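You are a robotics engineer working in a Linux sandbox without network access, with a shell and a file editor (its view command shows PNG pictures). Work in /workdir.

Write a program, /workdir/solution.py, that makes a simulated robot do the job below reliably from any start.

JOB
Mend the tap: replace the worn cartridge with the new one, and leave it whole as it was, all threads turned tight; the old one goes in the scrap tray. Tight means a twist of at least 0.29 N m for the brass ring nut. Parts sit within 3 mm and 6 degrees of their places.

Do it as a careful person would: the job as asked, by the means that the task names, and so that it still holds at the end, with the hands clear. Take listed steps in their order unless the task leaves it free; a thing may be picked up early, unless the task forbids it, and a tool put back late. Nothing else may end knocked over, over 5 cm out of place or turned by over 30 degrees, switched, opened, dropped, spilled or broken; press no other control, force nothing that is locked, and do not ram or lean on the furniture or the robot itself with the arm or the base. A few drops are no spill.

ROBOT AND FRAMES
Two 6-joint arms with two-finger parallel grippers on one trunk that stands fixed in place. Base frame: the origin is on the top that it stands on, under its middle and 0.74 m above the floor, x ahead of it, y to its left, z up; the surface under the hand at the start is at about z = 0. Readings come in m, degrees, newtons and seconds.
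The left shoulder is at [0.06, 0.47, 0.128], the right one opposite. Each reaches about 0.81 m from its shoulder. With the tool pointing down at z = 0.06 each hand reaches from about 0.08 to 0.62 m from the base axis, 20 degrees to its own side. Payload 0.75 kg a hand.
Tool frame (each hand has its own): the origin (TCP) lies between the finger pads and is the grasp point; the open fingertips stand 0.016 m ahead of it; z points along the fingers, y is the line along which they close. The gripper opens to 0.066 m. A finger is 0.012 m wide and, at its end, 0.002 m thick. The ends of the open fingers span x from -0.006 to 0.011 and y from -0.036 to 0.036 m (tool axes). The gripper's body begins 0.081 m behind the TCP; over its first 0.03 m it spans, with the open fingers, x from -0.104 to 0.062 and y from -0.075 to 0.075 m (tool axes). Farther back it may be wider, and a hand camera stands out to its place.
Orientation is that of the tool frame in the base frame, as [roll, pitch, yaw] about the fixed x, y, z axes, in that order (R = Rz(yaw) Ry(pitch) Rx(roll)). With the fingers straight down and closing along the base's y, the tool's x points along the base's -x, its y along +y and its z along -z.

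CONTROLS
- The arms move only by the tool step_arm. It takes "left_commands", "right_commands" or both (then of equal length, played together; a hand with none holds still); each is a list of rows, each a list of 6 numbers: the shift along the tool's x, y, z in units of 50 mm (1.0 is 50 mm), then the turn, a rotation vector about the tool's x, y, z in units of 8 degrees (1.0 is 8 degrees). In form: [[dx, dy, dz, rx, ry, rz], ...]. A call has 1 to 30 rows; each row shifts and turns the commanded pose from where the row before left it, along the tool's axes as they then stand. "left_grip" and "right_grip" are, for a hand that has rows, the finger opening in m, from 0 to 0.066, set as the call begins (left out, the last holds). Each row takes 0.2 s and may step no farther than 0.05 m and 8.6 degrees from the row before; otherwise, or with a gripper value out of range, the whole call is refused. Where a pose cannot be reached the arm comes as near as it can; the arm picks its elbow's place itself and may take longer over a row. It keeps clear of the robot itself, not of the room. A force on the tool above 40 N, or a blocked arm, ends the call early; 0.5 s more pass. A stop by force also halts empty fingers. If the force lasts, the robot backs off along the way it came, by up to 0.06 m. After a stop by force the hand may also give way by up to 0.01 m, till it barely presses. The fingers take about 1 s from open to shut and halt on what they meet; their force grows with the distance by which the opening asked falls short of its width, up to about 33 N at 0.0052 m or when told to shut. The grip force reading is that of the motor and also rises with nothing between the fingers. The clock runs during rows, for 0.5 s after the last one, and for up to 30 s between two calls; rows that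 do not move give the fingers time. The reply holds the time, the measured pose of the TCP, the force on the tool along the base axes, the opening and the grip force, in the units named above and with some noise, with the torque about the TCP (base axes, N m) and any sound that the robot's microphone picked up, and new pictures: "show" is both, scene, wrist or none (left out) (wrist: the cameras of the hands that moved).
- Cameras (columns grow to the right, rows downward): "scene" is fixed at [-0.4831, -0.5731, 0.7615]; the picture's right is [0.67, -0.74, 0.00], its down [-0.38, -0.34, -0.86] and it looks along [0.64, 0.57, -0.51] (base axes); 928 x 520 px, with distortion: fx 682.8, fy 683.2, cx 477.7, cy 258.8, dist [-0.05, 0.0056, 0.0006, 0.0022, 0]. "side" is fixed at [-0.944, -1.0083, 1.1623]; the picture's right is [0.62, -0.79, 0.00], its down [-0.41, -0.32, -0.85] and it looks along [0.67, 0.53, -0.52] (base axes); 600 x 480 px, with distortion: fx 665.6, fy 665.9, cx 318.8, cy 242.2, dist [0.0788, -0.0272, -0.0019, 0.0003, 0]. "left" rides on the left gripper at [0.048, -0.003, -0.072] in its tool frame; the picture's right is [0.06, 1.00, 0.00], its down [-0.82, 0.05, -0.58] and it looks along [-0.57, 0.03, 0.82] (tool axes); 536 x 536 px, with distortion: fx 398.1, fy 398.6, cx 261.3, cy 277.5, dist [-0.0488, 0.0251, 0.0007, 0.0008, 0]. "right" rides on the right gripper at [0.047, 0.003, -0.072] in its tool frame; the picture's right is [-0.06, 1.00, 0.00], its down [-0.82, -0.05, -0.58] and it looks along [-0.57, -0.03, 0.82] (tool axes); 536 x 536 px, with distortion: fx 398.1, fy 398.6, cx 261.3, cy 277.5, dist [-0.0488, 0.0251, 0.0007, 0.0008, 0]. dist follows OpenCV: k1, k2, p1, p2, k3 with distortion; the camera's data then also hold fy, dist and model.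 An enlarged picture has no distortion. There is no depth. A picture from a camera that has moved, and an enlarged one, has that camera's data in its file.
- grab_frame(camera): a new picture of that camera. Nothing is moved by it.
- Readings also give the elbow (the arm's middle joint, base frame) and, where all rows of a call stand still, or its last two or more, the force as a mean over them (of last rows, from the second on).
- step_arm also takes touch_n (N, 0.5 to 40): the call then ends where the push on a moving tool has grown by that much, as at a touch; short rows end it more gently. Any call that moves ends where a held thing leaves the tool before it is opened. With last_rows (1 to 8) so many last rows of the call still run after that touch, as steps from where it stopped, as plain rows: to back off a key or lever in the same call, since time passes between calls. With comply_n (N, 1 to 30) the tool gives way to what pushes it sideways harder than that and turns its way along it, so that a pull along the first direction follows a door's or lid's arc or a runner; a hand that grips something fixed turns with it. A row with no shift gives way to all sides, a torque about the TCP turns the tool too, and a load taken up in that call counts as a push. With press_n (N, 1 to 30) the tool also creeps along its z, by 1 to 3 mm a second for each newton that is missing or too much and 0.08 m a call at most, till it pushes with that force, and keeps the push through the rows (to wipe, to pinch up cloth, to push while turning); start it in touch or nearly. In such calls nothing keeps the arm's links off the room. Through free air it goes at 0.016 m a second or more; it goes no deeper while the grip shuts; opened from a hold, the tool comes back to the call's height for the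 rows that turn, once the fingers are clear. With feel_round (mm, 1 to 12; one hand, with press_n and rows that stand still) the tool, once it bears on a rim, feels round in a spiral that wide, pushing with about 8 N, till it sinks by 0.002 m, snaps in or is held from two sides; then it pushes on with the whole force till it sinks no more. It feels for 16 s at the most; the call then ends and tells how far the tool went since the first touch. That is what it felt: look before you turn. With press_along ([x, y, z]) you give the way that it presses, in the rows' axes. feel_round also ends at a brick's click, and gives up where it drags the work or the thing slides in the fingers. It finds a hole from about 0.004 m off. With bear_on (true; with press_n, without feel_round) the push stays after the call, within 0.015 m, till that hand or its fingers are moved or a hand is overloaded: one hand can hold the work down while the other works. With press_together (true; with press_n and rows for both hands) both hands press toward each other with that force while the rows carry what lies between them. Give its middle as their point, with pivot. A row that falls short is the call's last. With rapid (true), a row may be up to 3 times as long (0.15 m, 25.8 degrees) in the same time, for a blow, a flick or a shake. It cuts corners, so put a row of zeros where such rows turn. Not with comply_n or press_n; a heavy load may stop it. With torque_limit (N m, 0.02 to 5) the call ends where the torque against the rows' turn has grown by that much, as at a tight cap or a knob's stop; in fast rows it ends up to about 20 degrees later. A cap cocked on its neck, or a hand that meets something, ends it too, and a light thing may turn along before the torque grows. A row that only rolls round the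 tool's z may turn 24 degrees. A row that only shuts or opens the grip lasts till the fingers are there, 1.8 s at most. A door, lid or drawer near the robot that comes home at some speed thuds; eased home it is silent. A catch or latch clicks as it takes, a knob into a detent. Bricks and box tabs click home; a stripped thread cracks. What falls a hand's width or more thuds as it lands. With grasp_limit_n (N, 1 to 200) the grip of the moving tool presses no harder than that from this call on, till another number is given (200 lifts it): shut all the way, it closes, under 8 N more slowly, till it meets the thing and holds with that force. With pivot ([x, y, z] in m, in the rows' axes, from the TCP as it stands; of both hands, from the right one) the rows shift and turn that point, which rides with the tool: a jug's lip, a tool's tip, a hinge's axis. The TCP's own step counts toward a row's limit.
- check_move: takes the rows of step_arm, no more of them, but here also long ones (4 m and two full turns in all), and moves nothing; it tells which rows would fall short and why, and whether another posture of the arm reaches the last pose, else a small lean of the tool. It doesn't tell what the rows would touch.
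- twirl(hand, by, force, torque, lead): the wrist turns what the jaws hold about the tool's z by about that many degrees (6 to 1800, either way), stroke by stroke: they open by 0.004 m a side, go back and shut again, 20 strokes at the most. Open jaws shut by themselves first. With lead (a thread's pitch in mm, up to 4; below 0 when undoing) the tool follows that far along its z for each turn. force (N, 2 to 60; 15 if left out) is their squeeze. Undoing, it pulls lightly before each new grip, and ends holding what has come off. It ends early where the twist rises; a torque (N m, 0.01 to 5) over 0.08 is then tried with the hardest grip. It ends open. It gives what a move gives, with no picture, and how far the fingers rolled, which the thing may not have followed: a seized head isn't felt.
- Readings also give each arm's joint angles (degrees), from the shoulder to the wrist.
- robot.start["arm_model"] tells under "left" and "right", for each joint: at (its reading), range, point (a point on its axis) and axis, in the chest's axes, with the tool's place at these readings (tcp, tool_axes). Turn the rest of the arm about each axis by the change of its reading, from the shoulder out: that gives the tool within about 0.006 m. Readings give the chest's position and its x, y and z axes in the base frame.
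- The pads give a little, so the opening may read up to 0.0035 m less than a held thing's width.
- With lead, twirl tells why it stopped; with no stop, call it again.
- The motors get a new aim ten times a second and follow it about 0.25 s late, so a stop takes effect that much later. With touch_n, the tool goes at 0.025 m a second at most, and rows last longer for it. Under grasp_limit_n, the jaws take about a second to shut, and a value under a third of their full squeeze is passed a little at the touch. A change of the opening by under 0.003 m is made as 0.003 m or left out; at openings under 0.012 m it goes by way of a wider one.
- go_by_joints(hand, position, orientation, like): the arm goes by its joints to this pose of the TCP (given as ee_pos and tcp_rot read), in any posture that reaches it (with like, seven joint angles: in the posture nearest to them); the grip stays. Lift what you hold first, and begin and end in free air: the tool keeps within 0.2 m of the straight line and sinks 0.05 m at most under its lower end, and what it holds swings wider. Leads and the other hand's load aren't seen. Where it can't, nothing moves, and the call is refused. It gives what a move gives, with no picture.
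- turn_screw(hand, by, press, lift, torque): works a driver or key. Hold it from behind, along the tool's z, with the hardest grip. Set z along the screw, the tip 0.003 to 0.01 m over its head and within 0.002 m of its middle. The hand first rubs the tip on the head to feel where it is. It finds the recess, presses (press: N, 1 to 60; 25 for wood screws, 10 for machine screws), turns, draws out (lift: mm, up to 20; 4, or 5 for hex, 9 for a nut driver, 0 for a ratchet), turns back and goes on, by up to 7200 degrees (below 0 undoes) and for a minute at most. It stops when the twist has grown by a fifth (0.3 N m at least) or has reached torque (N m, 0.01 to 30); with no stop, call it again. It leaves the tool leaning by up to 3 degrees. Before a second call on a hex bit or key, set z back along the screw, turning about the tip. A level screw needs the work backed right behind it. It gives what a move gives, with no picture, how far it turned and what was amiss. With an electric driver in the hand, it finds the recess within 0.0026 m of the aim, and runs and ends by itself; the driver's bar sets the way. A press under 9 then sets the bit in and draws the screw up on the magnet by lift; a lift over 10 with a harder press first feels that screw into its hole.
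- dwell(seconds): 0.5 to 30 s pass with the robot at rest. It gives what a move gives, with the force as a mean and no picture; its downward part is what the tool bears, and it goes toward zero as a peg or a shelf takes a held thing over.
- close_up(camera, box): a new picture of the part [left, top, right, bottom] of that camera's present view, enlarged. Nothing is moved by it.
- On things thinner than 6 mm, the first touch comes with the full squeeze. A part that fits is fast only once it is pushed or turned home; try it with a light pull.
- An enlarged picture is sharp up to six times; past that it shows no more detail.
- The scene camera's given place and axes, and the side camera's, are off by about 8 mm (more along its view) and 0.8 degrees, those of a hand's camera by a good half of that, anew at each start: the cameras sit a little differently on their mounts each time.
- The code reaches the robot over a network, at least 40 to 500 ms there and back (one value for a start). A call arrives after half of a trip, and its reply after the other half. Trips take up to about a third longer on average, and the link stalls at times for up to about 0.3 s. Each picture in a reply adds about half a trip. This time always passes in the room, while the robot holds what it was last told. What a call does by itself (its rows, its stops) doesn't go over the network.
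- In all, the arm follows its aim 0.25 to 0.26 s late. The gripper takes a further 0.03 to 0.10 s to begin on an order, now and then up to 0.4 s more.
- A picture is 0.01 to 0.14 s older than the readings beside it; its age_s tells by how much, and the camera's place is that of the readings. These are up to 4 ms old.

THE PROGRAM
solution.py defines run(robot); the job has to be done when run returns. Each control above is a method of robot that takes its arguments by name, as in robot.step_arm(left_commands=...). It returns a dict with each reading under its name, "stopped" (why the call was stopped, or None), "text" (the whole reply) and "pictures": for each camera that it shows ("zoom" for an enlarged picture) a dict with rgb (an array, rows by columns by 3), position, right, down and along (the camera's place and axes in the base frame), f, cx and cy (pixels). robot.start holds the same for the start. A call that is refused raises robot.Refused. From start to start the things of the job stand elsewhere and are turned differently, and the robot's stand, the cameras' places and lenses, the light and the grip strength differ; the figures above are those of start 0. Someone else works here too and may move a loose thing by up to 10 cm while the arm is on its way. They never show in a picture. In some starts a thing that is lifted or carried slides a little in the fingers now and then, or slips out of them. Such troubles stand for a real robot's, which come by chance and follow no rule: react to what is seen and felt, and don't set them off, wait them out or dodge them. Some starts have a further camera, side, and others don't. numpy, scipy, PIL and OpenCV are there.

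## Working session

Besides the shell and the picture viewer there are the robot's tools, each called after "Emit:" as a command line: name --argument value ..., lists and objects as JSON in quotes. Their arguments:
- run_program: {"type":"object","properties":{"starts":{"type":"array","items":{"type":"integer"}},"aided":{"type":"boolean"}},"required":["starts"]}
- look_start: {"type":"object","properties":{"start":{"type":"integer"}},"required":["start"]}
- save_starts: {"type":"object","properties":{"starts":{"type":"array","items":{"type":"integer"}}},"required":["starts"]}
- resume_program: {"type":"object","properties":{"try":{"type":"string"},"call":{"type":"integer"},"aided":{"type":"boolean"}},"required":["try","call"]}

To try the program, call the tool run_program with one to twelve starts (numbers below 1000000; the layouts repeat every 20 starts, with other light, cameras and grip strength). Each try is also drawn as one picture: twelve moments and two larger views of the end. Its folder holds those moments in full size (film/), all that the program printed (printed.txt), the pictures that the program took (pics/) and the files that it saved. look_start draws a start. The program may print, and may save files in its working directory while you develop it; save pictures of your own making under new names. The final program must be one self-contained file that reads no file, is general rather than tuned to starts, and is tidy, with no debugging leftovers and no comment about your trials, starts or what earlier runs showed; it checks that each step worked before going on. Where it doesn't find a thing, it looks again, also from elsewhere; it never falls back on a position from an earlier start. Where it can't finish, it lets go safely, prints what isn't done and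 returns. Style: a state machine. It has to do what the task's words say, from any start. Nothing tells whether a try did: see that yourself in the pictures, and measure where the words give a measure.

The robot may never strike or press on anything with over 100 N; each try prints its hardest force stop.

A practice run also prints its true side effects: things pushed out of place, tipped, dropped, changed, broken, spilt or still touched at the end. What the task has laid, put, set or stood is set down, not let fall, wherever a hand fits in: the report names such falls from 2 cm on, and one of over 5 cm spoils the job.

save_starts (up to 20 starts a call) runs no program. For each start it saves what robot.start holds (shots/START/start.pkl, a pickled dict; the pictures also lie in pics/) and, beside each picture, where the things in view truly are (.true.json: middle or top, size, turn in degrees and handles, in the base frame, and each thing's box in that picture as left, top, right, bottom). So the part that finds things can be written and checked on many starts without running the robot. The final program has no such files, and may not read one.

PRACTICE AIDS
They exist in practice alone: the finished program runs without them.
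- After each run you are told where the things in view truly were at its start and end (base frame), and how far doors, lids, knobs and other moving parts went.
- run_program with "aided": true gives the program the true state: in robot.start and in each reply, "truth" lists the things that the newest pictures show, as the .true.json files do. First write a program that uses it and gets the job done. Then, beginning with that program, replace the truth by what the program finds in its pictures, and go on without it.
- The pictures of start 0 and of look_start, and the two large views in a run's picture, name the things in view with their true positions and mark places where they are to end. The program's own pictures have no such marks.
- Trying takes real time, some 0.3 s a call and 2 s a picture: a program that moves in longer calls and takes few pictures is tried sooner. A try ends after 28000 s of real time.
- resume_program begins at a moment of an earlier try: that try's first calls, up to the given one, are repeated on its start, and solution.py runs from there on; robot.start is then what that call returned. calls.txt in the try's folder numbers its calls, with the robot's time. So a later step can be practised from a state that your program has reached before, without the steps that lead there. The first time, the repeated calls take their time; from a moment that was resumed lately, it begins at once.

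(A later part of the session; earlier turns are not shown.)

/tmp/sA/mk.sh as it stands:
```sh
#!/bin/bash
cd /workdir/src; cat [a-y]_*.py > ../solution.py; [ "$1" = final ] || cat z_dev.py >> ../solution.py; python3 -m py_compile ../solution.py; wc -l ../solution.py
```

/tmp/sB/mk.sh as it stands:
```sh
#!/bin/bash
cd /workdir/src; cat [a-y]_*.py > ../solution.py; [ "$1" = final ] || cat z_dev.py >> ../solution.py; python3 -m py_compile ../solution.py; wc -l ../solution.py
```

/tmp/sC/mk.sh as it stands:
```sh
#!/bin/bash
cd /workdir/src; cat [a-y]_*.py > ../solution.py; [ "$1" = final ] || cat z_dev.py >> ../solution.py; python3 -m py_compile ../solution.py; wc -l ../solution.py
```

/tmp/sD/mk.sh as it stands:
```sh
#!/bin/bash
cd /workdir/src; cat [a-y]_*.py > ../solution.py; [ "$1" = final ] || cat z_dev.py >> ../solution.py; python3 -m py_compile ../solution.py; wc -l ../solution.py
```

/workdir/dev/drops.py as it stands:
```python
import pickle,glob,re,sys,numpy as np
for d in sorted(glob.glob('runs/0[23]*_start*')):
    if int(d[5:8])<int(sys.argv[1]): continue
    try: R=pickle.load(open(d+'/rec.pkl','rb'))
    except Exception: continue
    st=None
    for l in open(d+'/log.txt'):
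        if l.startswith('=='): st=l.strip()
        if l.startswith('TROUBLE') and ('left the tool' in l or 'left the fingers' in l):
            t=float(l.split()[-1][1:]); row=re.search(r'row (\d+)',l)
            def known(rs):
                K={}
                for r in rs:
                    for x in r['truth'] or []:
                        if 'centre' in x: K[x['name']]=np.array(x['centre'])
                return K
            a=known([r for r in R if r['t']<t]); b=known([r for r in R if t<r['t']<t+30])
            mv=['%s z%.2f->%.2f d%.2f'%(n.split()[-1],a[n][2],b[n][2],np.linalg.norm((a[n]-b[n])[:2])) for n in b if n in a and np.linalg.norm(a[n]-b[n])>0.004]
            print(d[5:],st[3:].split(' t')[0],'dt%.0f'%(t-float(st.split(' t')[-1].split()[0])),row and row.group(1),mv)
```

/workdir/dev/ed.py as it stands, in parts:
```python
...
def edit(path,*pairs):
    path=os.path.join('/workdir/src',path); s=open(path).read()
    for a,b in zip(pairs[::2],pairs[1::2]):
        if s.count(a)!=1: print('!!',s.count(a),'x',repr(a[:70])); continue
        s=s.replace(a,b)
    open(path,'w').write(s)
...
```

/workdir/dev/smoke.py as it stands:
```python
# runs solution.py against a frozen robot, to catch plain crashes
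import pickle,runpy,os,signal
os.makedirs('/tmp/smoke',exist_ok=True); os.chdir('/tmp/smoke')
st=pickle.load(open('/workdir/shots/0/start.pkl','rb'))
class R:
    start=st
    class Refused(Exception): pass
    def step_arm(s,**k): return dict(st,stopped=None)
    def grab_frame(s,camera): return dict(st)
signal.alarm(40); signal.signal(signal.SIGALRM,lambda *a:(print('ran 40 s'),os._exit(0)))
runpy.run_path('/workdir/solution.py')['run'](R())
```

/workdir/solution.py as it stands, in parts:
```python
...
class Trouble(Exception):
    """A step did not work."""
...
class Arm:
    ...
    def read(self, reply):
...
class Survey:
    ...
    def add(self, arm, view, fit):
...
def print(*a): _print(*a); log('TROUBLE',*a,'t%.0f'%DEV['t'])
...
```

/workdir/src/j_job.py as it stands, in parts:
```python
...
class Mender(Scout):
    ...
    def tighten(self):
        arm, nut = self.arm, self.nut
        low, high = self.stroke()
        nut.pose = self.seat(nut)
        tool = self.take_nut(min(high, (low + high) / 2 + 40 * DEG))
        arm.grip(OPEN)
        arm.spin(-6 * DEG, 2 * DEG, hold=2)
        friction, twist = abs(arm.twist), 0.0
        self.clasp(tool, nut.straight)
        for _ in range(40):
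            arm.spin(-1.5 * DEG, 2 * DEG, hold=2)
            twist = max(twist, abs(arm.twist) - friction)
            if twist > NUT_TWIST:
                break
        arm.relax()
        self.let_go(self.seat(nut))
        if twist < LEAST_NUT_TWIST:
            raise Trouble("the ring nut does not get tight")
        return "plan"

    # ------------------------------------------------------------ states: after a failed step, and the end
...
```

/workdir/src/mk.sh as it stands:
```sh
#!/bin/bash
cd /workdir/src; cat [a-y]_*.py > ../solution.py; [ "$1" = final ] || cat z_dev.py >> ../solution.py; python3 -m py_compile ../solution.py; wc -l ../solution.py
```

Emit:
run_program --starts '[84,85,86,87,88,89,90]' --aided true

```text
start 84: the program ran to its end; ended at 1388 s after 890 calls; force stops 0; side effects: none; picture: runs/038_start84/film.png
truly, at the start (base frame, m): new cartridge middle [0.425, -0.004, 0.038], turned 91.0 degrees; chrome dome middle [0.32, 0.1, 0.12], turned -90.0 degrees; tap lever middle [0.283, 0.1, 0.157], turned -90.0 degrees; red index button middle [0.32, 0.1, 0.168], turned -90.0 degrees; scrap tray top [0.211, -0.121, 0.004], turned -111.0 degrees; scrap tray middle [0.211, -0.121, 0.015], turned -111.0 degrees; tap leaflet middle [0.494, 0.382, 0.133], turned -81.0 degrees
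truly, at the end (base frame, m): new cartridge middle [0.32, 0.1, 0.12], turned -151.0 degrees; chrome dome middle [0.32, 0.1, 0.12], turned 152.0 degrees; tap lever middle [0.283, 0.1, 0.157], turned -90.0 degrees; red index button middle [0.32, 0.1, 0.168], turned -92.0 degrees; worn cartridge middle [0.206, -0.126, 0.042], turned -149.0 degrees; scrap tray top [0.211, -0.121, 0.004], turned -111.0 degrees; tap leaflet middle [0.494, 0.382, 0.133], turned -81.0 degrees
The tap is mended and the worn cartridge is in the scrap tray.

start 85: the program ran to its end; ended at 1130 s after 731 calls; force stops 0; side effects: none; picture: runs/038_start85/film.png
truly, at the start (base frame, m): new cartridge middle [0.134, 0.126, 0.038], turned -129.0 degrees; chrome dome middle [0.27, 0.15, 0.12], turned -90.0 degrees; tap lever middle [0.233, 0.15, 0.157], turned -90.0 degrees; red index button middle [0.27, 0.15, 0.168], turned -90.0 degrees; scrap tray top [0.342, -0.087, 0.004], turned -85.0 degrees; tap leaflet middle [0.467, 0.474, 0.133], turned -96.0 degrees
truly, at the end (base frame, m): new cartridge middle [0.27, 0.15, 0.12], turned 101.0 degrees; chrome dome middle [0.27, 0.15, 0.12], turned -92.0 degrees; tap lever middle [0.233, 0.15, 0.157], turned -90.0 degrees; red index button middle [0.27, 0.15, 0.168], turned -92.0 degrees; worn cartridge middle [0.34, -0.089, 0.042], turned -119.0 degrees; scrap tray top [0.342, -0.087, 0.004], turned -85.0 degrees; tap leaflet middle [0.467, 0.474, 0.133], turned -96.0 degrees
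The tap is mended and the worn cartridge is in the scrap tray.

start 86: the program ran to its end; ended at 1300 s after 723 calls; force stops 0; side effects: none; picture: runs/038_start86/film.png
truly, at the start (base frame, m): new cartridge middle [0.239, -0.045, 0.038], turned -59.0 degrees; chrome dome middle [0.27, 0.15, 0.12], turned -90.0 degrees; tap lever middle [0.233, 0.15, 0.157], turned -90.0 degrees; red index button middle [0.27, 0.15, 0.168], turned -90.0 degrees; scrap tray top [0.198, -0.177, 0.004], turned -121.0 degrees; tap leaflet middle [0.479, 0.378, 0.133], turned -70.0 degrees; scrap tray middle [0.198, -0.177, 0.015], turned -121.0 degrees
truly, at the end (base frame, m): new cartridge middle [0.27, 0.15, 0.12], turned -46.0 degrees; chrome dome middle [0.27, 0.15, 0.12], turned -93.0 degrees; tap lever middle [0.233, 0.149, 0.157], turned -88.0 degrees; red index button middle [0.27, 0.15, 0.168], turned -91.0 degrees; worn cartridge middle [0.195, -0.182, 0.042], turned -137.0 degrees; scrap tray top [0.198, -0.176, 0.004], turned -121.0 degrees; tap leaflet middle [0.479, 0.378, 0.133], turned -70.0 degrees; scrap tray middle [0.198, -0.176, 0.015], turned -121.0 degrees
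The tap is mended and the worn cartridge is in the scrap tray.

start 87: the program ran to its end; ended at 1428 s after 725 calls; force stops 0; side effects: none; picture: runs/038_start87/film.png
truly, at the start (base frame, m): new cartridge middle [0.264, -0.049, 0.038], turned 7.0 degrees; chrome dome middle [0.27, 0.15, 0.12], turned -90.0 degrees; tap lever middle [0.233, 0.15, 0.157], turned -90.0 degrees; red index button middle [0.27, 0.15, 0.168], turned -90.0 degrees; scrap tray top [0.118, -0.162, 0.004], turned -105.0 degrees; tap leaflet middle [0.55, 0.36, 0.133], turned -74.0 degrees
truly, at the end (base frame, m): new cartridge middle [0.27, 0.15, 0.12], turned -25.0 degrees; chrome dome middle [0.27, 0.15, 0.12], turned -92.0 degrees; tap lever middle [0.233, 0.15, 0.157], turned -90.0 degrees; red index button middle [0.27, 0.15, 0.168], turned -91.0 degrees; worn cartridge middle [0.119, -0.164, 0.042], turned -105.0 degrees; scrap tray top [0.118, -0.162, 0.004], turned -105.0 degrees; tap leaflet middle [0.55, 0.36, 0.133], turned -74.0 degrees
lay_down: the left arm was stopped: stopped in row 1 (left hand): the held thing left the tool; the commanded pose is now the measured one
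The tap is mended and the worn cartridge is in the scrap tray.

start 88: the program ran to its end; ended at 1353 s after 799 calls; force stops 0; side effects: none; picture: runs/038_start88/film.png
truly, at the start (base frame, m): new cartridge middle [0.263, 0.129, 0.038], turned 179.0 degrees; chrome dome middle [0.22, 0.0, 0.12], turned -90.0 degrees; tap lever middle [0.183, 0.0, 0.157], turned -90.0 degrees; red index button middle [0.22, 0.0, 0.168], turned -90.0 degrees; scrap tray top [0.344, -0.109, 0.004], turned -138.0 degrees; scrap tray middle [0.344, -0.109, 0.015], turned -138.0 degrees; tap leaflet middle [0.512, 0.257, 0.133], turned -73.0 degrees
truly, at the end (base frame, m): new cartridge middle [0.22, 0.0, 0.12], turned -87.0 degrees; chrome dome middle [0.22, 0.0, 0.12], turned -74.0 degrees; tap lever middle [0.183, 0.0, 0.157], turned -90.0 degrees; red index button middle [0.22, 0.0, 0.168], turned -90.0 degrees; worn cartridge middle [0.34, -0.112, 0.042], turned -120.0 degrees; scrap tray top [0.344, -0.109, 0.004], turned -138.0 degrees; tap leaflet middle [0.512, 0.257, 0.133], turned -73.0 degrees
The tap is mended and the worn cartridge is in the scrap tray.

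start 89: the program ran to its end; ended at 1317 s after 788 calls; force stops 0; side effects: none; picture: runs/038_start89/film.png
truly, at the start (base frame, m): new cartridge middle [0.291, 0.032, 0.038], turned -125.0 degrees; chrome dome middle [0.27, 0.15, 0.12], turned -90.0 degrees; tap lever middle [0.233, 0.15, 0.157], turned -90.0 degrees; red index button middle [0.27, 0.15, 0.168], turned -90.0 degrees; scrap tray top [0.124, -0.134, 0.004], turned -78.0 degrees; tap leaflet middle [0.453, 0.411, 0.133], turned -89.0 degrees
truly, at the end (base frame, m): new cartridge middle [0.27, 0.15, 0.12], turned -102.0 degrees; chrome dome middle [0.27, 0.15, 0.12], turned -106.0 degrees; tap lever middle [0.233, 0.149, 0.157], turned -88.0 degrees; red index button middle [0.27, 0.15, 0.168], turned -93.0 degrees; worn cartridge middle [0.124, -0.132, 0.042], turned 31.0 degrees; scrap tray top [0.124, -0.133, 0.004], turned -78.0 degrees; tap leaflet middle [0.453, 0.411, 0.133], turned -89.0 degrees
put_on: the left arm was stopped: stopped in row 5 (left hand): the held thing left the tool; the commanded pose is now the measured one
The tap is mended and the worn cartridge is in the scrap tray.

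start 90: the program ran to its end; ended at 2553 s after 1153 calls; force stops 0; side effects: none; picture: runs/038_start90/film.png
truly, at the start (base frame, m): new cartridge middle [0.101, -0.023, 0.038], turned 1.0 degrees; chrome dome middle [0.07, 0.15, 0.12], turned -90.0 degrees; tap lever middle [0.033, 0.15, 0.157], turned -90.0 degrees; red index button middle [0.07, 0.15, 0.168], turned -90.0 degrees; scrap tray top [0.119, -0.186, 0.004], turned -54.0 degrees; tap leaflet middle [0.29, 0.335, 0.133], turned -101.0 degrees
truly, at the end (base frame, m): new cartridge middle [0.07, 0.15, 0.12], turned -37.0 degrees; chrome dome middle [0.07, 0.15, 0.12], turned -89.0 degrees; tap lever middle [0.033, 0.15, 0.157], turned -90.0 degrees; red index button middle [0.07, 0.15, 0.168], turned -99.0 degrees; worn cartridge middle [0.115, -0.186, 0.042], turned -4.0 degrees; scrap tray top [0.119, -0.186, 0.004], turned -54.0 degrees; tap leaflet middle [0.29, 0.335, 0.133], turned -101.0 degrees
lay_down: the left arm was stopped: stopped in row 5 (left hand): the held thing left the tool; the commanded pose is now the measured one
The tap is mended and the worn cartridge is in the scrap tray.
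```

```bash
cd /workdir; ls runs | tail -8; python3 dev/verdict.py 38 | cut -c1-200; python3 dev/drops.py 38; grep -n "TROUBLE\|^==\|MADE OUT" runs/038_start90/log.txt | cut -c1-150 | sed -n 5,70p
```

```text
037_start83
038_start84
038_start85
038_start86
038_start87
038_start88
038_start89
038_start90
038_start84 z 4 82 103 123 100 140 160 | twist 0.61-0.03(8) | inspect 0.84 0.57 0.92 0.80 0.47 | put n1 r1 w1 d1 l3! b1 | Fmax 31 home 2
038_start85 z 4 82 103 123 100 140 160 | twist 0.54-0.02(6) | inspect 0.79 0.67 0.89 0.73 0.55 | put n1 n1 r1 w1 d1 l1 b1 | Fmax 29 home 1
038_start86 z 4 82 103 123 100 140 160 | twist 0.53-0.02(7) | inspect 0.67 0.52 0.85 0.60 0.65 | put n1 r1 w1 d1 l1 b1 | Fmax 29 home 1
038_start87 z 4 82 103 123 100 140 160 | twist 0.54-0.04(13) | inspect 0.72 0.58 0.85 0.74 0.60 | put n1 r1 w1 d1 l1 b1 | Fmax 32 home 1
038_start88 z 4 82 103 123 100 140 160 | twist 0.57-0.02(4) | inspect 0.71 0.66 0.86 0.66 0.77 | put n1 r1 w1 d1 l1! b1 | Fmax 30 home 2
038_start89 z 4 82 103 123 100 140 160 | twist 0.53-0.00(9) | inspect 0.73 0.63 0.83 0.77 0.47 | put n1 r1 w1 d1! l0! l1 b2 | Fmax 33 home 2
038_start90 z 4 82 103 123 100 140 160 | twist 0.56-0.03(5) | inspect 0.78 0.55 0.81 0.64 0.78 | put n1 r1 w1 d1! l1 b1 | Fmax 31 home 2
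038_start87 lay_down white ring dt8 1 []
038_start89 put_on lever dt3 5 ['lever z0.05->0.02 d0.06']
038_start90 lay_down lever dt3 5 ['lever z0.18->0.01 d0.25']
103:  MADE OUT [28, 29, 30] 46 0.87 [107.9 -24.6  37.5] tilt 0 cpu 2 [([0.101, -0.023, 0.038], 0)]
107:== take_off button t160 cpu23
120:== lay_down button t181 cpu23
135:== take_off lever t205 cpu24
147:== lay_down lever t229 cpu25
151:TROUBLE lay_down: the left arm was stopped: stopped in row 5 (left hand): the held thing left the tool; the commanded pose is now the measured one
152:== recover lever t232 cpu25
155:== find lever t239 cpu25
188:  MADE OUT [50, 51, 52] 810 0.36 [ 61.9 120.  151.1] tilt 14 cpu 11 [([-0.154, 0.311, 0.013], 176)]
192:  MADE OUT [53, 54, 55] 180 0.37 [  98.8 -221.7    2.7] tilt 90 cpu 10 [([-0.154, 0.311, 0.013], 176)]
196:  MADE OUT [56, 57, 58] 180 0.32 [ 96.8 146.4 137.2] tilt 176 cpu 5 [([-0.154, 0.311, 0.013], 176)]
201:  MADE OUT [59, 60, 61] 180 0.22 [57.  96.7 18.2] tilt 176 cpu 6 [([-0.154, 0.311, 0.013], 176)]
205:  MADE OUT [62, 63, 64] 180 0.27 [ 26.  138.4  13.2] tilt 176 cpu 6 [([-0.154, 0.311, 0.013], 176)]
209:  MADE OUT [65, 66, 67] 180 0.35 [143.9 138.3  15.2] tilt 90 cpu 6 [([-0.154, 0.311, 0.013], 176)]
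213:  MADE OUT [68, 69, 70] 180 0.31 [128.8 168.1  18.2] tilt 90 cpu 6 [([-0.154, 0.311, 0.013], 176)]
221:  MADE OUT [73, 74] 180 0.32 [142.2 131.9  24.2] tilt 90 cpu 4 [([-0.154, 0.311, 0.013], 176)]
237:  MADE OUT [80, 81, 82] 180 0.23 [ 289.7 -637.6   -3.8] tilt 176 cpu 8 [([-0.154, 0.311, 0.013], 176)]
240:  MADE OUT [83, 84] 180 0.26 [ 147.4 -640.3   -0.8] tilt 176 cpu 5 [([-0.154, 0.311, 0.013], 176)]
267:  MADE OUT [95, 96, 97] 180 0.68 [-140.7  306.3    9.2] tilt 176 cpu 8 [([-0.154, 0.311, 0.013], 176)]
268:== take_off dome t663 cpu111
280:== lay_down dome t696 cpu112
301:== take_off white ring t730 cpu113
311:== lay_down white ring t751 cpu113
329:== unscrew ring nut t778 cpu114
371:== lay_down ring nut t905 cpu114
386:== take_off worn cartridge t938 cpu116
403:== lay_down worn cartridge t976 cpu116
407:== lay_down worn cartridge t982 cpu117
424:== pick_up worn cartridge t1005 cpu117
436:== lay_down worn cartridge t1038 cpu118
455:== pick_up new cartridge t1068 cpu120
467:== put_on new cartridge t1095 cpu120
490:== press_home new cartridge t1132 cpu121
524:== inspect new cartridge t1189 cpu121
526:== pick_up ring nut t1189 cpu121
537:== put_on ring nut t1214 cpu122
571:== screw_on ring nut t1276 cpu123
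599:== tighten ring nut t1427 cpu123
611:== pick_up white ring t1457 cpu123
622:== put_on white ring t1481 cpu124
665:== inspect white ring t1547 cpu124
667:== pick_up dome t1547 cpu124
678:== put_on dome t1576 cpu125
719:== press_home dome t1642 cpu126
739:== inspect dome t1672 cpu126
741:== pick_up lever t1672 cpu126
752:== lay_down lever t1696 cpu127
771:== find lever t1731 cpu127
775:  MADE OUT [141, 142, 143] 180 0.50 [-54.6 286.9  19.7] tilt 90 cpu 7 [([-0.053, 0.275, 0.019], 90)]
781:  MADE OUT [145, 146, 147] 180 0.50 [-54.6 287.4  19.7] tilt 90 cpu 7 [([-0.053, 0.275, 0.019], 90)]
816:  MADE OUT [161, 162, 163] 810 0.36 [ 61.8 109.5 152.6] tilt 20 cpu 11 [([-0.053, 0.275, 0.019], 90)]
820:  MADE OUT [164, 165, 166] 180 0.34 [ 100.3 -224.9    6.7] tilt 90 cpu 9 [([-0.053, 0.275, 0.019], 90)]
824:  MADE OUT [167, 168, 169] 180 0.35 [100.8 143.1 138.7] tilt 176 cpu 5 [([-0.053, 0.275, 0.019], 90)]
829:  MADE OUT [170, 171, 172] 180 0.24 [57.5 95.3 18.2] tilt 176 cpu 7 [([-0.053, 0.275, 0.019], 90)]
833:  MADE OUT [173, 174, 175] 180 0.28 [ 78.2 201.6  15.2] tilt 90 cpu 7 [([-0.053, 0.275, 0.019], 90)]
837:  MADE OUT [176, 177, 178] 180 0.28 [126.3 146.8  15.2] tilt 90 cpu 6 [([-0.053, 0.275, 0.019], 90)]
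841:  MADE OUT [179, 180, 181] 180 0.30 [128.7 168.1  18.2] tilt 90 cpu 7 [([-0.053, 0.275, 0.019], 90)]
845:  MADE OUT [182, 183, 184] 180 0.52 [-53.8 284.1  18.2] tilt 89 cpu 12 [([-0.053, 0.275, 0.019], 90)]
853:  MADE OUT [187, 188] 180 0.28 [142.1 132.3  24.2] tilt 90 cpu 5 [([-0.053, 0.275, 0.019], 90)]
869:  MADE OUT [194, 195, 196] 180 0.31 [ 372.3 -636.6   11.2] tilt 90 cpu 8 [([-0.053, 0.275, 0.019], 90)]
872:  MADE OUT [197, 198] 180 0.36 [  88.  -642.7   37.2] tilt 90 cpu 5 [([-0.053, 0.275, 0.019], 90)]
913:  MADE OUT [214, 215] 180 0.30 [ -40.5 -538.7   20.5] tilt 0 cpu 5 [([-0.053, 0.275, 0.019], 90)]
917:  MADE OUT [216, 217, 218] 180 0.25 [-159.4 -648.2    0.7] tilt 176 cpu 8 [([-0.053, 0.275, 0.019], 90)]
918:== pick_up lever t2346 cpu249
930:== lay_down lever t2388 cpu250
948:== find lever t2414 cpu251
```

```bash
cd /workdir; cp -r src keep/src_038; src/mk.sh final; python3 dev/smoke.py; python3 - <<'E'
import ast,re,collections
s=open('/workdir/solution.py').read(); t=ast.parse(s)
names=collections.Counter(re.findall(r'[A-Za-z_][A-Za-z_0-9]*',s))
defs=set()
for n in ast.walk(t):
    if isinstance(n,(ast.FunctionDef,ast.ClassDef)): defs.add(n.name)
    if isinstance(n,ast.Name) and isinstance(n.ctx,ast.Store): defs.add(n.id)
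    if isinstance(n,ast.Attribute) and isinstance(n.ctx,ast.Store): defs.add(n.attr)
    if isinstance(n,ast.alias): defs.add(n.asname or n.name)
print('once only:',sorted(d for d in defs if names[d]<2))
for f in ast.walk(t):
    if isinstance(f,ast.FunctionDef):
        loads={n.id for n in ast.walk(f) if isinstance(n,ast.Name) and isinstance(n.ctx,ast.Load)}
        st={n.id for n in ast.walk(f) if isinstance(n,ast.Name) and isinstance(n.ctx,ast.Store)}|{a.arg for a in f.args.args}
        u=st-loads-{'_','self'}
        if u: print(f.name,u)
stored={n.attr for n in ast.walk(t) if isinstance(n,ast.Attribute) and isinstance(n.ctx,ast.Store)}
loaded={n.attr for n in ast.walk(t) if isinstance(n,ast.Attribute) and isinstance(n.ctx,ast.Load)}
print('attrs never read',stored-loaded)
print('long lines',sum(len(l)>120 for l in s.splitlines()))
E
grep -n -i "truth\|open(\|pickle\|debug\|trial\|start [0-9]\|print(" solution.py | cut -c1-140
```

```text
2345 ../solution.py
once only: ['__add__', '__len__']
borders {'up'}
headings {'axes'}
spins {'pose'}
attrs never read set()
long lines 0
422:            def misses(trial):
423:                return ((view.project(apply(prior @ nudge(trial), edges.points)) - seen) * normals).sum(1)
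1823:                print(f"{state}: {trouble}")
2319:        print("The tap is mended and the worn cartridge is in the scrap tray.")
2340:        print("Not done: " + "; ".join(undone) + ".")
```

```bash
cd /workdir; PYTHONPATH=/workdir/dev python3 - <<'E'
from ed import *
edit('j_job.py','''            raise Trouble("the ring nut does not get tight")
''','''            raise Trouble("the ring nut does not get tight")
        print(f"The ring nut is tight at {twist:.2f} N m.")
''')
E
src/mk.sh final; python3 dev/smoke.py; tail -5 solution.py; md5sum solution.py; cp solution.py keep/final_a.py
```

```text
2346 ../solution.py
        return "done"


def run(robot):
    Mender(robot).run()
f2fb1f3feb9542e658dc186aa9f6a728  solution.py
```

Emit:
run_program --starts '[200,201,202,208,210,214,218]'

```text
start 200: the program ran to its end; ended at 1398 s after 780 calls; force stops 0; side effects: none; picture: runs/039_start200/film.png
truly, at the start (base frame, m): new cartridge middle [0.138, 0.089, 0.038], turned 42.0 degrees; chrome dome middle [0.27, 0.15, 0.12], turned -90.0 degrees; tap lever middle [0.233, 0.15, 0.157], turned -90.0 degrees; red index button middle [0.27, 0.15, 0.168], turned -90.0 degrees; scrap tray top [0.293, -0.181, 0.004], turned -101.0 degrees; tap leaflet middle [0.479, 0.342, 0.133], turned -95.0 degrees; scrap tray middle [0.293, -0.181, 0.015], turned -101.0 degrees
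truly, at the end (base frame, m): new cartridge middle [0.27, 0.15, 0.12], turned 86.0 degrees; chrome dome middle [0.27, 0.15, 0.12], turned -72.0 degrees; tap lever middle [0.233, 0.15, 0.157], turned -90.0 degrees; red index button middle [0.27, 0.15, 0.168], turned -92.0 degrees; worn cartridge middle [0.293, -0.179, 0.042], turned -133.0 degrees; scrap tray top [0.293, -0.181, 0.004], turned -101.0 degrees; tap leaflet middle [0.479, 0.342, 0.133], turned -95.0 degrees; scrap tray middle [0.293, -0.181, 0.015], turned -101.0 degrees
The ring nut is tight at 0.49 N m.
The tap is mended and the worn cartridge is in the scrap tray.

start 201: the program ran to its end; ended at 1282 s after 770 calls; force stops 0; side effects: none; picture: runs/039_start201/film.png
truly, at the start (base frame, m): new cartridge middle [0.26, -0.007, 0.038], turned -89.0 degrees; chrome dome middle [0.32, 0.1, 0.12], turned -90.0 degrees; tap lever middle [0.283, 0.1, 0.157], turned -90.0 degrees; red index button middle [0.32, 0.1, 0.168], turned -90.0 degrees; scrap tray top [0.173, -0.117, 0.004], turned -77.0 degrees; scrap tray middle [0.173, -0.117, 0.015], turned -77.0 degrees; tap leaflet middle [0.563, 0.433, 0.133], turned -105.0 degrees
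truly, at the end (base frame, m): new cartridge middle [0.32, 0.1, 0.12], turned -71.0 degrees; chrome dome middle [0.32, 0.1, 0.12], turned -4.0 degrees; tap lever middle [0.283, 0.1, 0.157], turned -90.0 degrees; red index button middle [0.32, 0.1, 0.168], turned -93.0 degrees; worn cartridge middle [0.172, -0.123, 0.042], turned -107.0 degrees; scrap tray top [0.173, -0.117, 0.004], turned -77.0 degrees; tap leaflet middle [0.563, 0.433, 0.133], turned -105.0 degrees
The ring nut is tight at 0.49 N m.
The tap is mended and the worn cartridge is in the scrap tray.

start 202: the program ran to its end; ended at 1347 s after 789 calls; force stops 0; side effects: none; picture: runs/039_start202/film.png
truly, at the start (base frame, m): new cartridge middle [0.397, -0.054, 0.038], turned -160.0 degrees; chrome dome middle [0.27, 0.05, 0.12], turned -90.0 degrees; tap lever middle [0.233, 0.05, 0.157], turned -90.0 degrees; red index button middle [0.27, 0.05, 0.168], turned -90.0 degrees; scrap tray top [0.163, -0.151, 0.004], turned -65.0 degrees; tap leaflet middle [0.449, 0.35, 0.133], turned -98.0 degrees; scrap tray middle [0.163, -0.151, 0.015], turned -65.0 degrees
truly, at the end (base frame, m): new cartridge middle [0.27, 0.05, 0.12], turned -93.0 degrees; chrome dome middle [0.27, 0.05, 0.12], turned -93.0 degrees; tap lever middle [0.233, 0.05, 0.157], turned -90.0 degrees; red index button middle [0.27, 0.05, 0.168], turned -92.0 degrees; worn cartridge middle [0.163, -0.154, 0.042], turned -138.0 degrees; scrap tray top [0.163, -0.151, 0.004], turned -65.0 degrees; tap leaflet middle [0.449, 0.35, 0.133], turned -98.0 degrees
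The ring nut is tight at 0.56 N m.
The tap is mended and the worn cartridge is in the scrap tray.

start 208: the program ran to its end; ended at 183 s after 77 calls; force stops 0; side effects: none; picture: runs/039_start208/film.png
truly, at the start (base frame, m): new cartridge middle [0.263, 0.129, 0.038], turned 179.0 degrees; chrome dome middle [0.22, 0.0, 0.12], turned -90.0 degrees; tap lever middle [0.183, 0.0, 0.157], turned -90.0 degrees; red index button middle [0.22, 0.0, 0.168], turned -90.0 degrees; scrap tray top [0.344, -0.109, 0.004], turned -138.0 degrees; scrap tray middle [0.344, -0.109, 0.015], turned -138.0 degrees; tap leaflet middle [0.512, 0.257, 0.133], turned -73.0 degrees
truly, at the end (base frame, m): new cartridge middle [0.263, 0.129, 0.038], turned 179.0 degrees; chrome dome middle [0.22, 0.0, 0.12], turned -90.0 degrees; tap lever middle [0.183, 0.0, 0.157], turned -90.0 degrees; red index button middle [0.22, 0.0, 0.168], turned -90.0 degrees; scrap tray top [0.344, -0.109, 0.004], turned -138.0 degrees; tap leaflet middle [0.512, 0.257, 0.133], turned -73.0 degrees
take_off: the hand cannot get at the button on the tap
take_off: the hand cannot get at the button on the tap
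take_off: the hand cannot get at the button on the tap
take_off: the hand cannot get at the button on the tap
Not done: the worn cartridge is still in the tap; the worn cartridge is not in the scrap tray; the new cartridge is not on the tap; the button may not be home.

start 210: the program ran to its end; ended at 1333 s after 772 calls; force stops 0; side effects: none; picture: runs/039_start210/film.png
truly, at the start (base frame, m): new cartridge middle [0.101, -0.023, 0.038], turned 1.0 degrees; chrome dome middle [0.07, 0.15, 0.12], turned -90.0 degrees; tap lever middle [0.033, 0.15, 0.157], turned -90.0 degrees; red index button middle [0.07, 0.15, 0.168], turned -90.0 degrees; scrap tray top [0.119, -0.186, 0.004], turned -54.0 degrees; tap leaflet middle [0.29, 0.335, 0.133], turned -101.0 degrees
truly, at the end (base frame, m): new cartridge middle [0.07, 0.15, 0.12], turned -37.0 degrees; chrome dome middle [0.07, 0.15, 0.12], turned -97.0 degrees; tap lever middle [0.033, 0.15, 0.157], turned -90.0 degrees; red index button middle [0.07, 0.15, 0.168], turned -135.0 degrees; worn cartridge middle [0.116, -0.188, 0.042], turned 22.0 degrees; scrap tray top [0.119, -0.186, 0.004], turned -54.0 degrees; tap leaflet middle [0.29, 0.335, 0.133], turned -101.0 degrees
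The ring nut is tight at 0.57 N m.
The tap is mended and the worn cartridge is in the scrap tray.

start 214: the program ran to its end; ended at 1346 s after 790 calls; force stops 0; side effects: none; picture: runs/039_start214/film.png
truly, at the start (base frame, m): new cartridge middle [0.201, -0.043, 0.038], turned -43.0 degrees; chrome dome middle [0.22, 0.1, 0.12], turned -90.0 degrees; tap lever middle [0.183, 0.1, 0.157], turned -90.0 degrees; red index button middle [0.22, 0.1, 0.168], turned -90.0 degrees; scrap tray top [0.061, -0.153, 0.004], turned -60.0 degrees; tap leaflet middle [0.429, 0.383, 0.133], turned -89.0 degrees; scrap tray middle [0.061, -0.153, 0.015], turned -60.0 degrees
truly, at the end (base frame, m): new cartridge middle [0.22, 0.1, 0.12], turned -29.0 degrees; chrome dome middle [0.22, 0.1, 0.12], turned -94.0 degrees; tap lever middle [0.183, 0.1, 0.157], turned -90.0 degrees; red index button middle [0.22, 0.1, 0.168], turned -93.0 degrees; worn cartridge middle [0.06, -0.156, 0.042], turned -101.0 degrees; scrap tray top [0.061, -0.153, 0.004], turned -60.0 degrees; tap leaflet middle [0.429, 0.383, 0.133], turned -89.0 degrees
The ring nut is tight at 0.53 N m.
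The tap is mended and the worn cartridge is in the scrap tray.

start 218: the program ran to its end; ended at 1254 s after 757 calls; force stops 0; side effects: none; picture: runs/039_start218/film.png
truly, at the start (base frame, m): new cartridge middle [0.133, -0.033, 0.038], turned 149.0 degrees; chrome dome middle [0.22, 0.05, 0.12], turned -90.0 degrees; tap lever middle [0.183, 0.05, 0.157], turned -90.0 degrees; red index button middle [0.22, 0.05, 0.168], turned -90.0 degrees; scrap tray top [0.183, -0.265, 0.004], turned -82.0 degrees; scrap tray middle [0.183, -0.265, 0.015], turned -82.0 degrees; tap leaflet middle [0.526, 0.267, 0.133], turned -102.0 degrees
truly, at the end (base frame, m): new cartridge middle [0.22, 0.05, 0.12], turned 170.0 degrees; chrome dome middle [0.22, 0.05, 0.12], turned -88.0 degrees; tap lever middle [0.183, 0.05, 0.157], turned -90.0 degrees; red index button middle [0.22, 0.05, 0.168], turned -89.0 degrees; worn cartridge middle [0.183, -0.263, 0.042], turned 47.0 degrees; scrap tray top [0.183, -0.265, 0.004], turned -82.0 degrees; scrap tray middle [0.183, -0.265, 0.015], turned -82.0 degrees; tap leaflet middle [0.526, 0.267, 0.133], turned -102.0 degrees
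The ring nut is tight at 0.52 N m.
The tap is mended and the worn cartridge is in the scrap tray.
```

View /workdir/runs/039_start208/film.png

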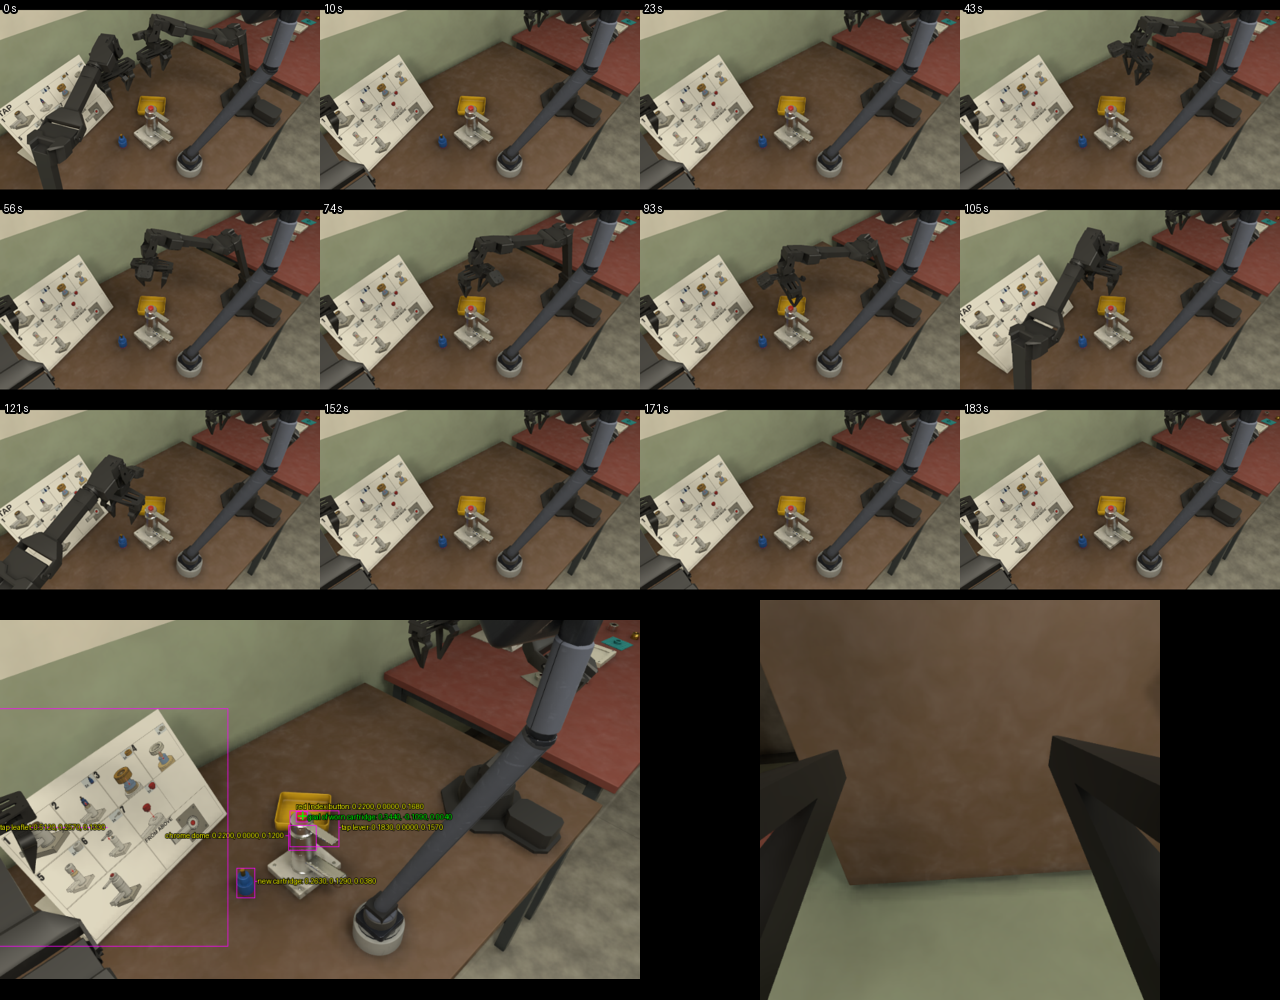

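```bash
cd /workdir; src/mk.sh; python3 dev/smoke.py; ls runs/039_start208/pics | head -50 | tr '\n' ' '
```

```text
2457 ../solution.py
000_left.json 000_left.png 000_right.json 000_right.png 000_scene.json 000_scene.png 000_side.json 000_side.png 004_scene.json 004_scene.png 005_side.json 005_side.png 007_left.json 007_left.png 009_left.json 009_left.png 012_left.json 012_left.png 014_left.json 014_left.png 018_right.json 018_right.png 020_right.json 020_right.png 023_right.json 023_right.png 025_right.json 025_right.png 030_right.json 030_right.png 032_right.json 032_right.png 035_right.json 035_right.png 037_right.json 037_right.png 040_right.json 040_right.png 042_right.json 042_right.png 045_right.json 045_right.png 047_right.json 047_right.png 050_right.json 050_right.png 052_right.json 052_right.png 055_right.json 055_right.png 
```

Emit:
run_program --starts '[208]' --aided true

```text
start 208: the program ran to its end; ended at 1295 s after 794 calls; force stops 0; side effects: none; picture: runs/040_start208/film.png
truly, at the start (base frame, m): new cartridge middle [0.263, 0.129, 0.038], turned 179.0 degrees; chrome dome middle [0.22, 0.0, 0.12], turned -90.0 degrees; tap lever middle [0.183, 0.0, 0.157], turned -90.0 degrees; red index button middle [0.22, 0.0, 0.168], turned -90.0 degrees; scrap tray top [0.344, -0.109, 0.004], turned -138.0 degrees; scrap tray middle [0.344, -0.109, 0.015], turned -138.0 degrees; tap leaflet middle [0.512, 0.257, 0.133], turned -73.0 degrees
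truly, at the end (base frame, m): new cartridge middle [0.22, 0.0, 0.12], turned 131.0 degrees; white limit ring middle [0.22, -0.001, 0.128], turned -60.0 degrees; chrome dome middle [0.22, 0.0, 0.12], turned 150.0 degrees; tap lever middle [0.183, 0.002, 0.157], turned -92.0 degrees; red index button middle [0.22, 0.0, 0.168], turned -89.0 degrees; worn cartridge middle [0.34, -0.108, 0.042], turned -119.0 degrees; tap leaflet middle [0.512, 0.257, 0.133], turned -73.0 degrees
The ring nut is tight at 0.50 N m.
The tap is mended and the worn cartridge is in the scrap tray.
```

```bash
cd /workdir; ls runs/039_start208/pics/*.png | xargs -n1 basename | tr '\n' ' '; echo; tail -28 runs/039_start208/calls.txt | tr '\n' ';'; echo; cat runs/039_start208/pics/055_right.json | cut -c1-700; echo; grep -v "      step\|share" runs/040_start208/log.txt | sed -n 1,95p | cut -c1-170
```

```text
000_left.png 000_right.png 000_scene.png 000_side.png 004_scene.png 005_side.png 007_left.png 009_left.png 012_left.png 014_left.png 018_right.png 020_right.png 023_right.png 025_right.png 030_right.png 032_right.png 035_right.png 037_right.png 040_right.png 042_right.png 045_right.png 047_right.png 050_right.png 052_right.png 055_right.png 057_right.png 060_right.png 064_left.png 067_left.png 070_left.png 072_left.png 075_left.png 077_left.png 080_left.png 084_right.png 088_left.png 091_left.png 093_left.png 097_right.png 
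50 104.5 s step_arm;51 104.7 s grab_frame;52 108.8 s step_arm;53 108.9 s grab_frame;54 112.7 s step_arm;55 112.9 s grab_frame;56 116.7 s step_arm;57 116.8 s grab_frame;58 120.7 s step_arm;59 120.8 s grab_frame;60 124.1 s step_arm;61 124.3 s grab_frame;62 129.1 s step_arm;63 129.3 s grab_frame;64 141.8 s step_arm;65 146.4 s step_arm;66 146.6 s grab_frame;67 151.6 s step_arm;68 156.9 s step_arm;69 157.1 s grab_frame;70 160.1 s step_arm;71 160.3 s grab_frame;72 163.3 s step_arm;73 163.5 s grab_frame;74 170.7 s step_arm;75 176.5 s step_arm;76 176.7 s grab_frame;77 183.0 s step_arm;
{"position": [0.1776, -0.0114, 0.2981], "right": [-0.2185, 0.9754, -0.0297], "down": [0.7962, 0.1958, 0.5725], "along": [0.5642, 0.1015, -0.8193], "f": 398.1, "cx": 261.3, "cy": 277.5, "fy": 398.6, "dist": [-0.0488, 0.0251, 0.0007, 0.0008, 0], "model": "radial", "age_s": 0.13}

== look_round  t0 cpu0
    travel left [297.9 471.5 332.5] tilt[ 0.8 -1. ] hd-0 t5
    travel right [ 298.6 -473.   332. ] tilt[0.8 0.9] hd0 t9
    travel left [300.6 471.7 329.8] tilt[ 0.2 -0.1] hd0 t11
    find_mount [ 42.5  -8.2 -69.1]
    travel left [268.1 349.3 331.5] tilt[0.2 0.2] hd-30 t14
    travel left [179.  260.8 332.8] tilt[ 1.2 -0.6] hd-60 t17
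    travel left [ 58.  230.3 332.3] tilt[ 0.8 -0.1] hd-90 t19
    travel left [300.1 472.2 328.4] tilt[-0.5 -1.5] hd-0 t23
    travel right [ 300.2 -472.2  330.5] tilt[0.  0.3] hd-0 t25
    find_mount [ 42.6   5.7 -69.1]
    travel right [ 267.5 -350.3  331.5] tilt[ 0.7 -0.2] hd30 t28
    travel right [ 178.2 -261.6  331.2] tilt[0.9 0. ] hd60 t30
    travel right [  57.3 -230.8  330.7] tilt[0.8 0.4] hd90 t33
    travel right [ 301.1 -472.2  330.4] tilt[-0.2  1.5] hd-0 t37
== find_tap  t37 cpu1
    tap_under (np.float64(0.32), array([505.1, 168.2]), 105)
    tap_under (np.float64(0.22), array([463.2, 201. ]), -11)
    tap_under (np.float64(0.84), array([227.7,  -8.7]), 0)
    tap_under (np.float64(0.43), array([197.7,  31.8]), -69)
    tap_under (np.float64(0.47), array([209.1,  25.4]), 88)
    tap_under (np.float64(0.61), array([228.5,   3.3]), -2)
    tap_under (np.float64(0.59), array([220.8, -15.5]), 0)
    tap_under (np.float64(0.58), array([232.7,  -5.4]), 2)
    travel right [188.1 -86.8 309.5] tilt[3.8 9.4] hd71 t42
    tap_under (np.float64(0.84), array([225.5, -10.6]), 2)
    fit#9 1.00 d[-0.  -2.7  8.3  0.4 -0.6 -1.5] at [225.6 -13.2  -1.6] tilt[-0.6  0.3] hd0 
== calibrate  t42 cpu3
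    travel right [-19.2 -48.8 313.6] tilt[0.5 0.5] hd71 t45
    tap_under (np.float64(0.87), array([222.2, -13.4]), 0)
  sight right (0, 0.21, 0.05) 0.8 [224.2   7. ] 1.4
    travel right [-39.1  -7.6 262.4] tilt[0.3 0.5] hd14 t49
    tap_under (np.float64(0.72), array([225. ,   6.3]), 1)
  sight right (-55, 0.16, 0.04) 1.4 [225.4  10. ] 1.3
    travel right [-28.1 -76.2 247.1] tilt[-0.2 -0.1] hd69 t52
    tap_under (np.float64(0.78), array([227.8,  17.7]), 1)
  sight right (0, 0.15, 0.08) 4.0 [225.3   5.8] 1.0
    travel right [ 21.4 -33.8 261.7] tilt[-0.1 -0.1] hd125 t56
    tap_under (np.float64(0.84), array([225.9,   4.3]), 1)
  sight right (55, 0.16, 0.04) 2.3 [225.3   3.7] 0.3
    travel right [ -54.2 -159.4  288. ] tilt[ 0.1 -0. ] hd70 t60
    tap_under (np.float64(0.78), array([227.4,   9.4]), 0)
  sight right (0, 0.19, 0.17) 0.4 [225.4   3.6] 0.3
    travel right [ -88.3 -245.6  219.3] tilt[0.1 0.1] hd70 t63
  sight right (0, 0.12, 0.26) 0.3 [225.3   3.5] 0.3
    travel right [ -9.2 -27.9 242.1] tilt[-0.  -0.1] hd71 t67
    tap_under (np.float64(0.76), array([229.3,   3.5]), 0)
  sight right (0, 0.14, 0.03) 0.3 [225.5   3.7] 0.3
    travel right [ 11.1 -23.2 237.3] tilt[3.2 9.3] hd-179 t73
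    tap_under (np.float64(0.69), array([226. ,   4.5]), 0)
  sight right (110, 0.14, 0.02) 0.6 [225.4   3.6] 0.3
    travel right [  0.2  -2.6 227.1] tilt[ 0.3 -0. ] hd125 t76
    tap_under (np.float64(0.57), array([225.7,   3.7]), -2)
  sight right (55, 0.125, 0) 0.2 [225.4   3.9] 0.3
    travel right [ -0.2   1.1 225.4] tilt[-0.1  0.1] hd16 t82
    tap_under (np.float64(0.58), array([224.4,   3.8]), 0)
  sight right (-55, 0.125, 0) 0.5 [225.8   4.1] 0.2
    travel right [-22.3  -8.9 235.3] tilt[3.4 9.2] hd-40 t86
    tap_under (np.float64(0.67), array([226.3,   4. ]), 0)
  sight right (-110, 0.14, 0.02) 0.4 [225.7   4. ] 0.2
    travel right [ -1.1   0.1 222.8] tilt[-0.1  0.1] hd71 t91
    tap_under (np.float64(0.42), array([223.2,  17.6]), 6)
  sight right (0, 0.12, 0) 0.5 [225.8   4.3] 0.2
    travel right [  72.9 -476.3  325.2] tilt[-0.4  1.1] hd-0 t98
    travel left [-21.1  47.3 315.4] tilt[ 0.8 -0.1] hd-71 t103
    tap_under (np.float64(0.86), array([228.5,  10.1]), -2)
  sight left (0, 0.21, 0.05) 3.6 [223.5   4.5] 0.5
    travel left [ 23.3  32.8 263.6] tilt[ 0.3 -0.4] hd-126 t107
    tap_under (np.float64(0.83), array([226.2,   4.5]), 0)
  sight left (-55, 0.16, 0.04) 2.8 [221.6   5.5] 0.7
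    travel left [-25.9  75.1 246. ] tilt[0.4 0.1] hd-72 t111
    tap_under (np.float64(0.79), array([221.9,   5.1]), 1)
  sight left (0, 0.15, 0.08) 3.3 [227.3   3.2] 0.0
    travel left [-38.5  10.6 262.1] tilt[-0. -0.] hd-15 t115
    tap_under (np.float64(0.73), array([228.1,   3. ]), 0)
  sight left (55, 0.16, 0.04) 0.5 [227.5   3. ] 0.0
    travel left [-57.  160.3 287.5] tilt[ 0.3 -0. ] hd-70 t119
    tap_under (np.float64(0.81), array([222.9,   1.7]), 0)
  sight left (0, 0.19, 0.17) 2.5 [224.7   3.5] 0.4
    travel left [-85.7 246.7 220.1] tilt[-0.  -0.3] hd-71 t122
    tap_under (np.float64(0.59), array([228.6,  -8.7]), 4)
  sight left (0, 0.12, 0.26) 2.9 [224.8   2.9] 0.3
    travel left [ -9.1  28.9 241.6] tilt[0.2 0. ] hd-71 t127
    tap_under (np.float64(0.8), array([225.9,   2.3]), 0)
  sight left (0, 0.14, 0.03) 0.8 [224.5   2.9] 0.4
== take_stock  t127 cpu14
    find_leaflet (array([516. , 258.8]), -72, np.float64(0.56))
    travel left [ 79.5 467.  326.9] tilt[-0.5 -1.3] hd-1 t139
    travel right [ 105.7 -127.2  254.8] tilt[0.7 0.2] hd51 t144
    find_tray (np.float64(1.0), array([ 349.2, -104.8]), 42)
    travel right [  73.4 -473.5  326. ] tilt[-0.5  1. ] hd-0 t149
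    travel left [-14.1 134.6 166. ] tilt[0.8 0. ] hd-4 t154
    travel left [ 12.4 174.6 165.4] tilt[ 0.2 -0.1] hd-60 t158
    travel left [ 58.1 179.2 163.9] tilt[-0.1  0.1] hd-114 t161
  MADE OUT [30, 31, 32] 46 0.87 [266.6 132.8  38. ] tilt 0 cpu 1 [([0.263, 0.129, 0.038], 0)]
```

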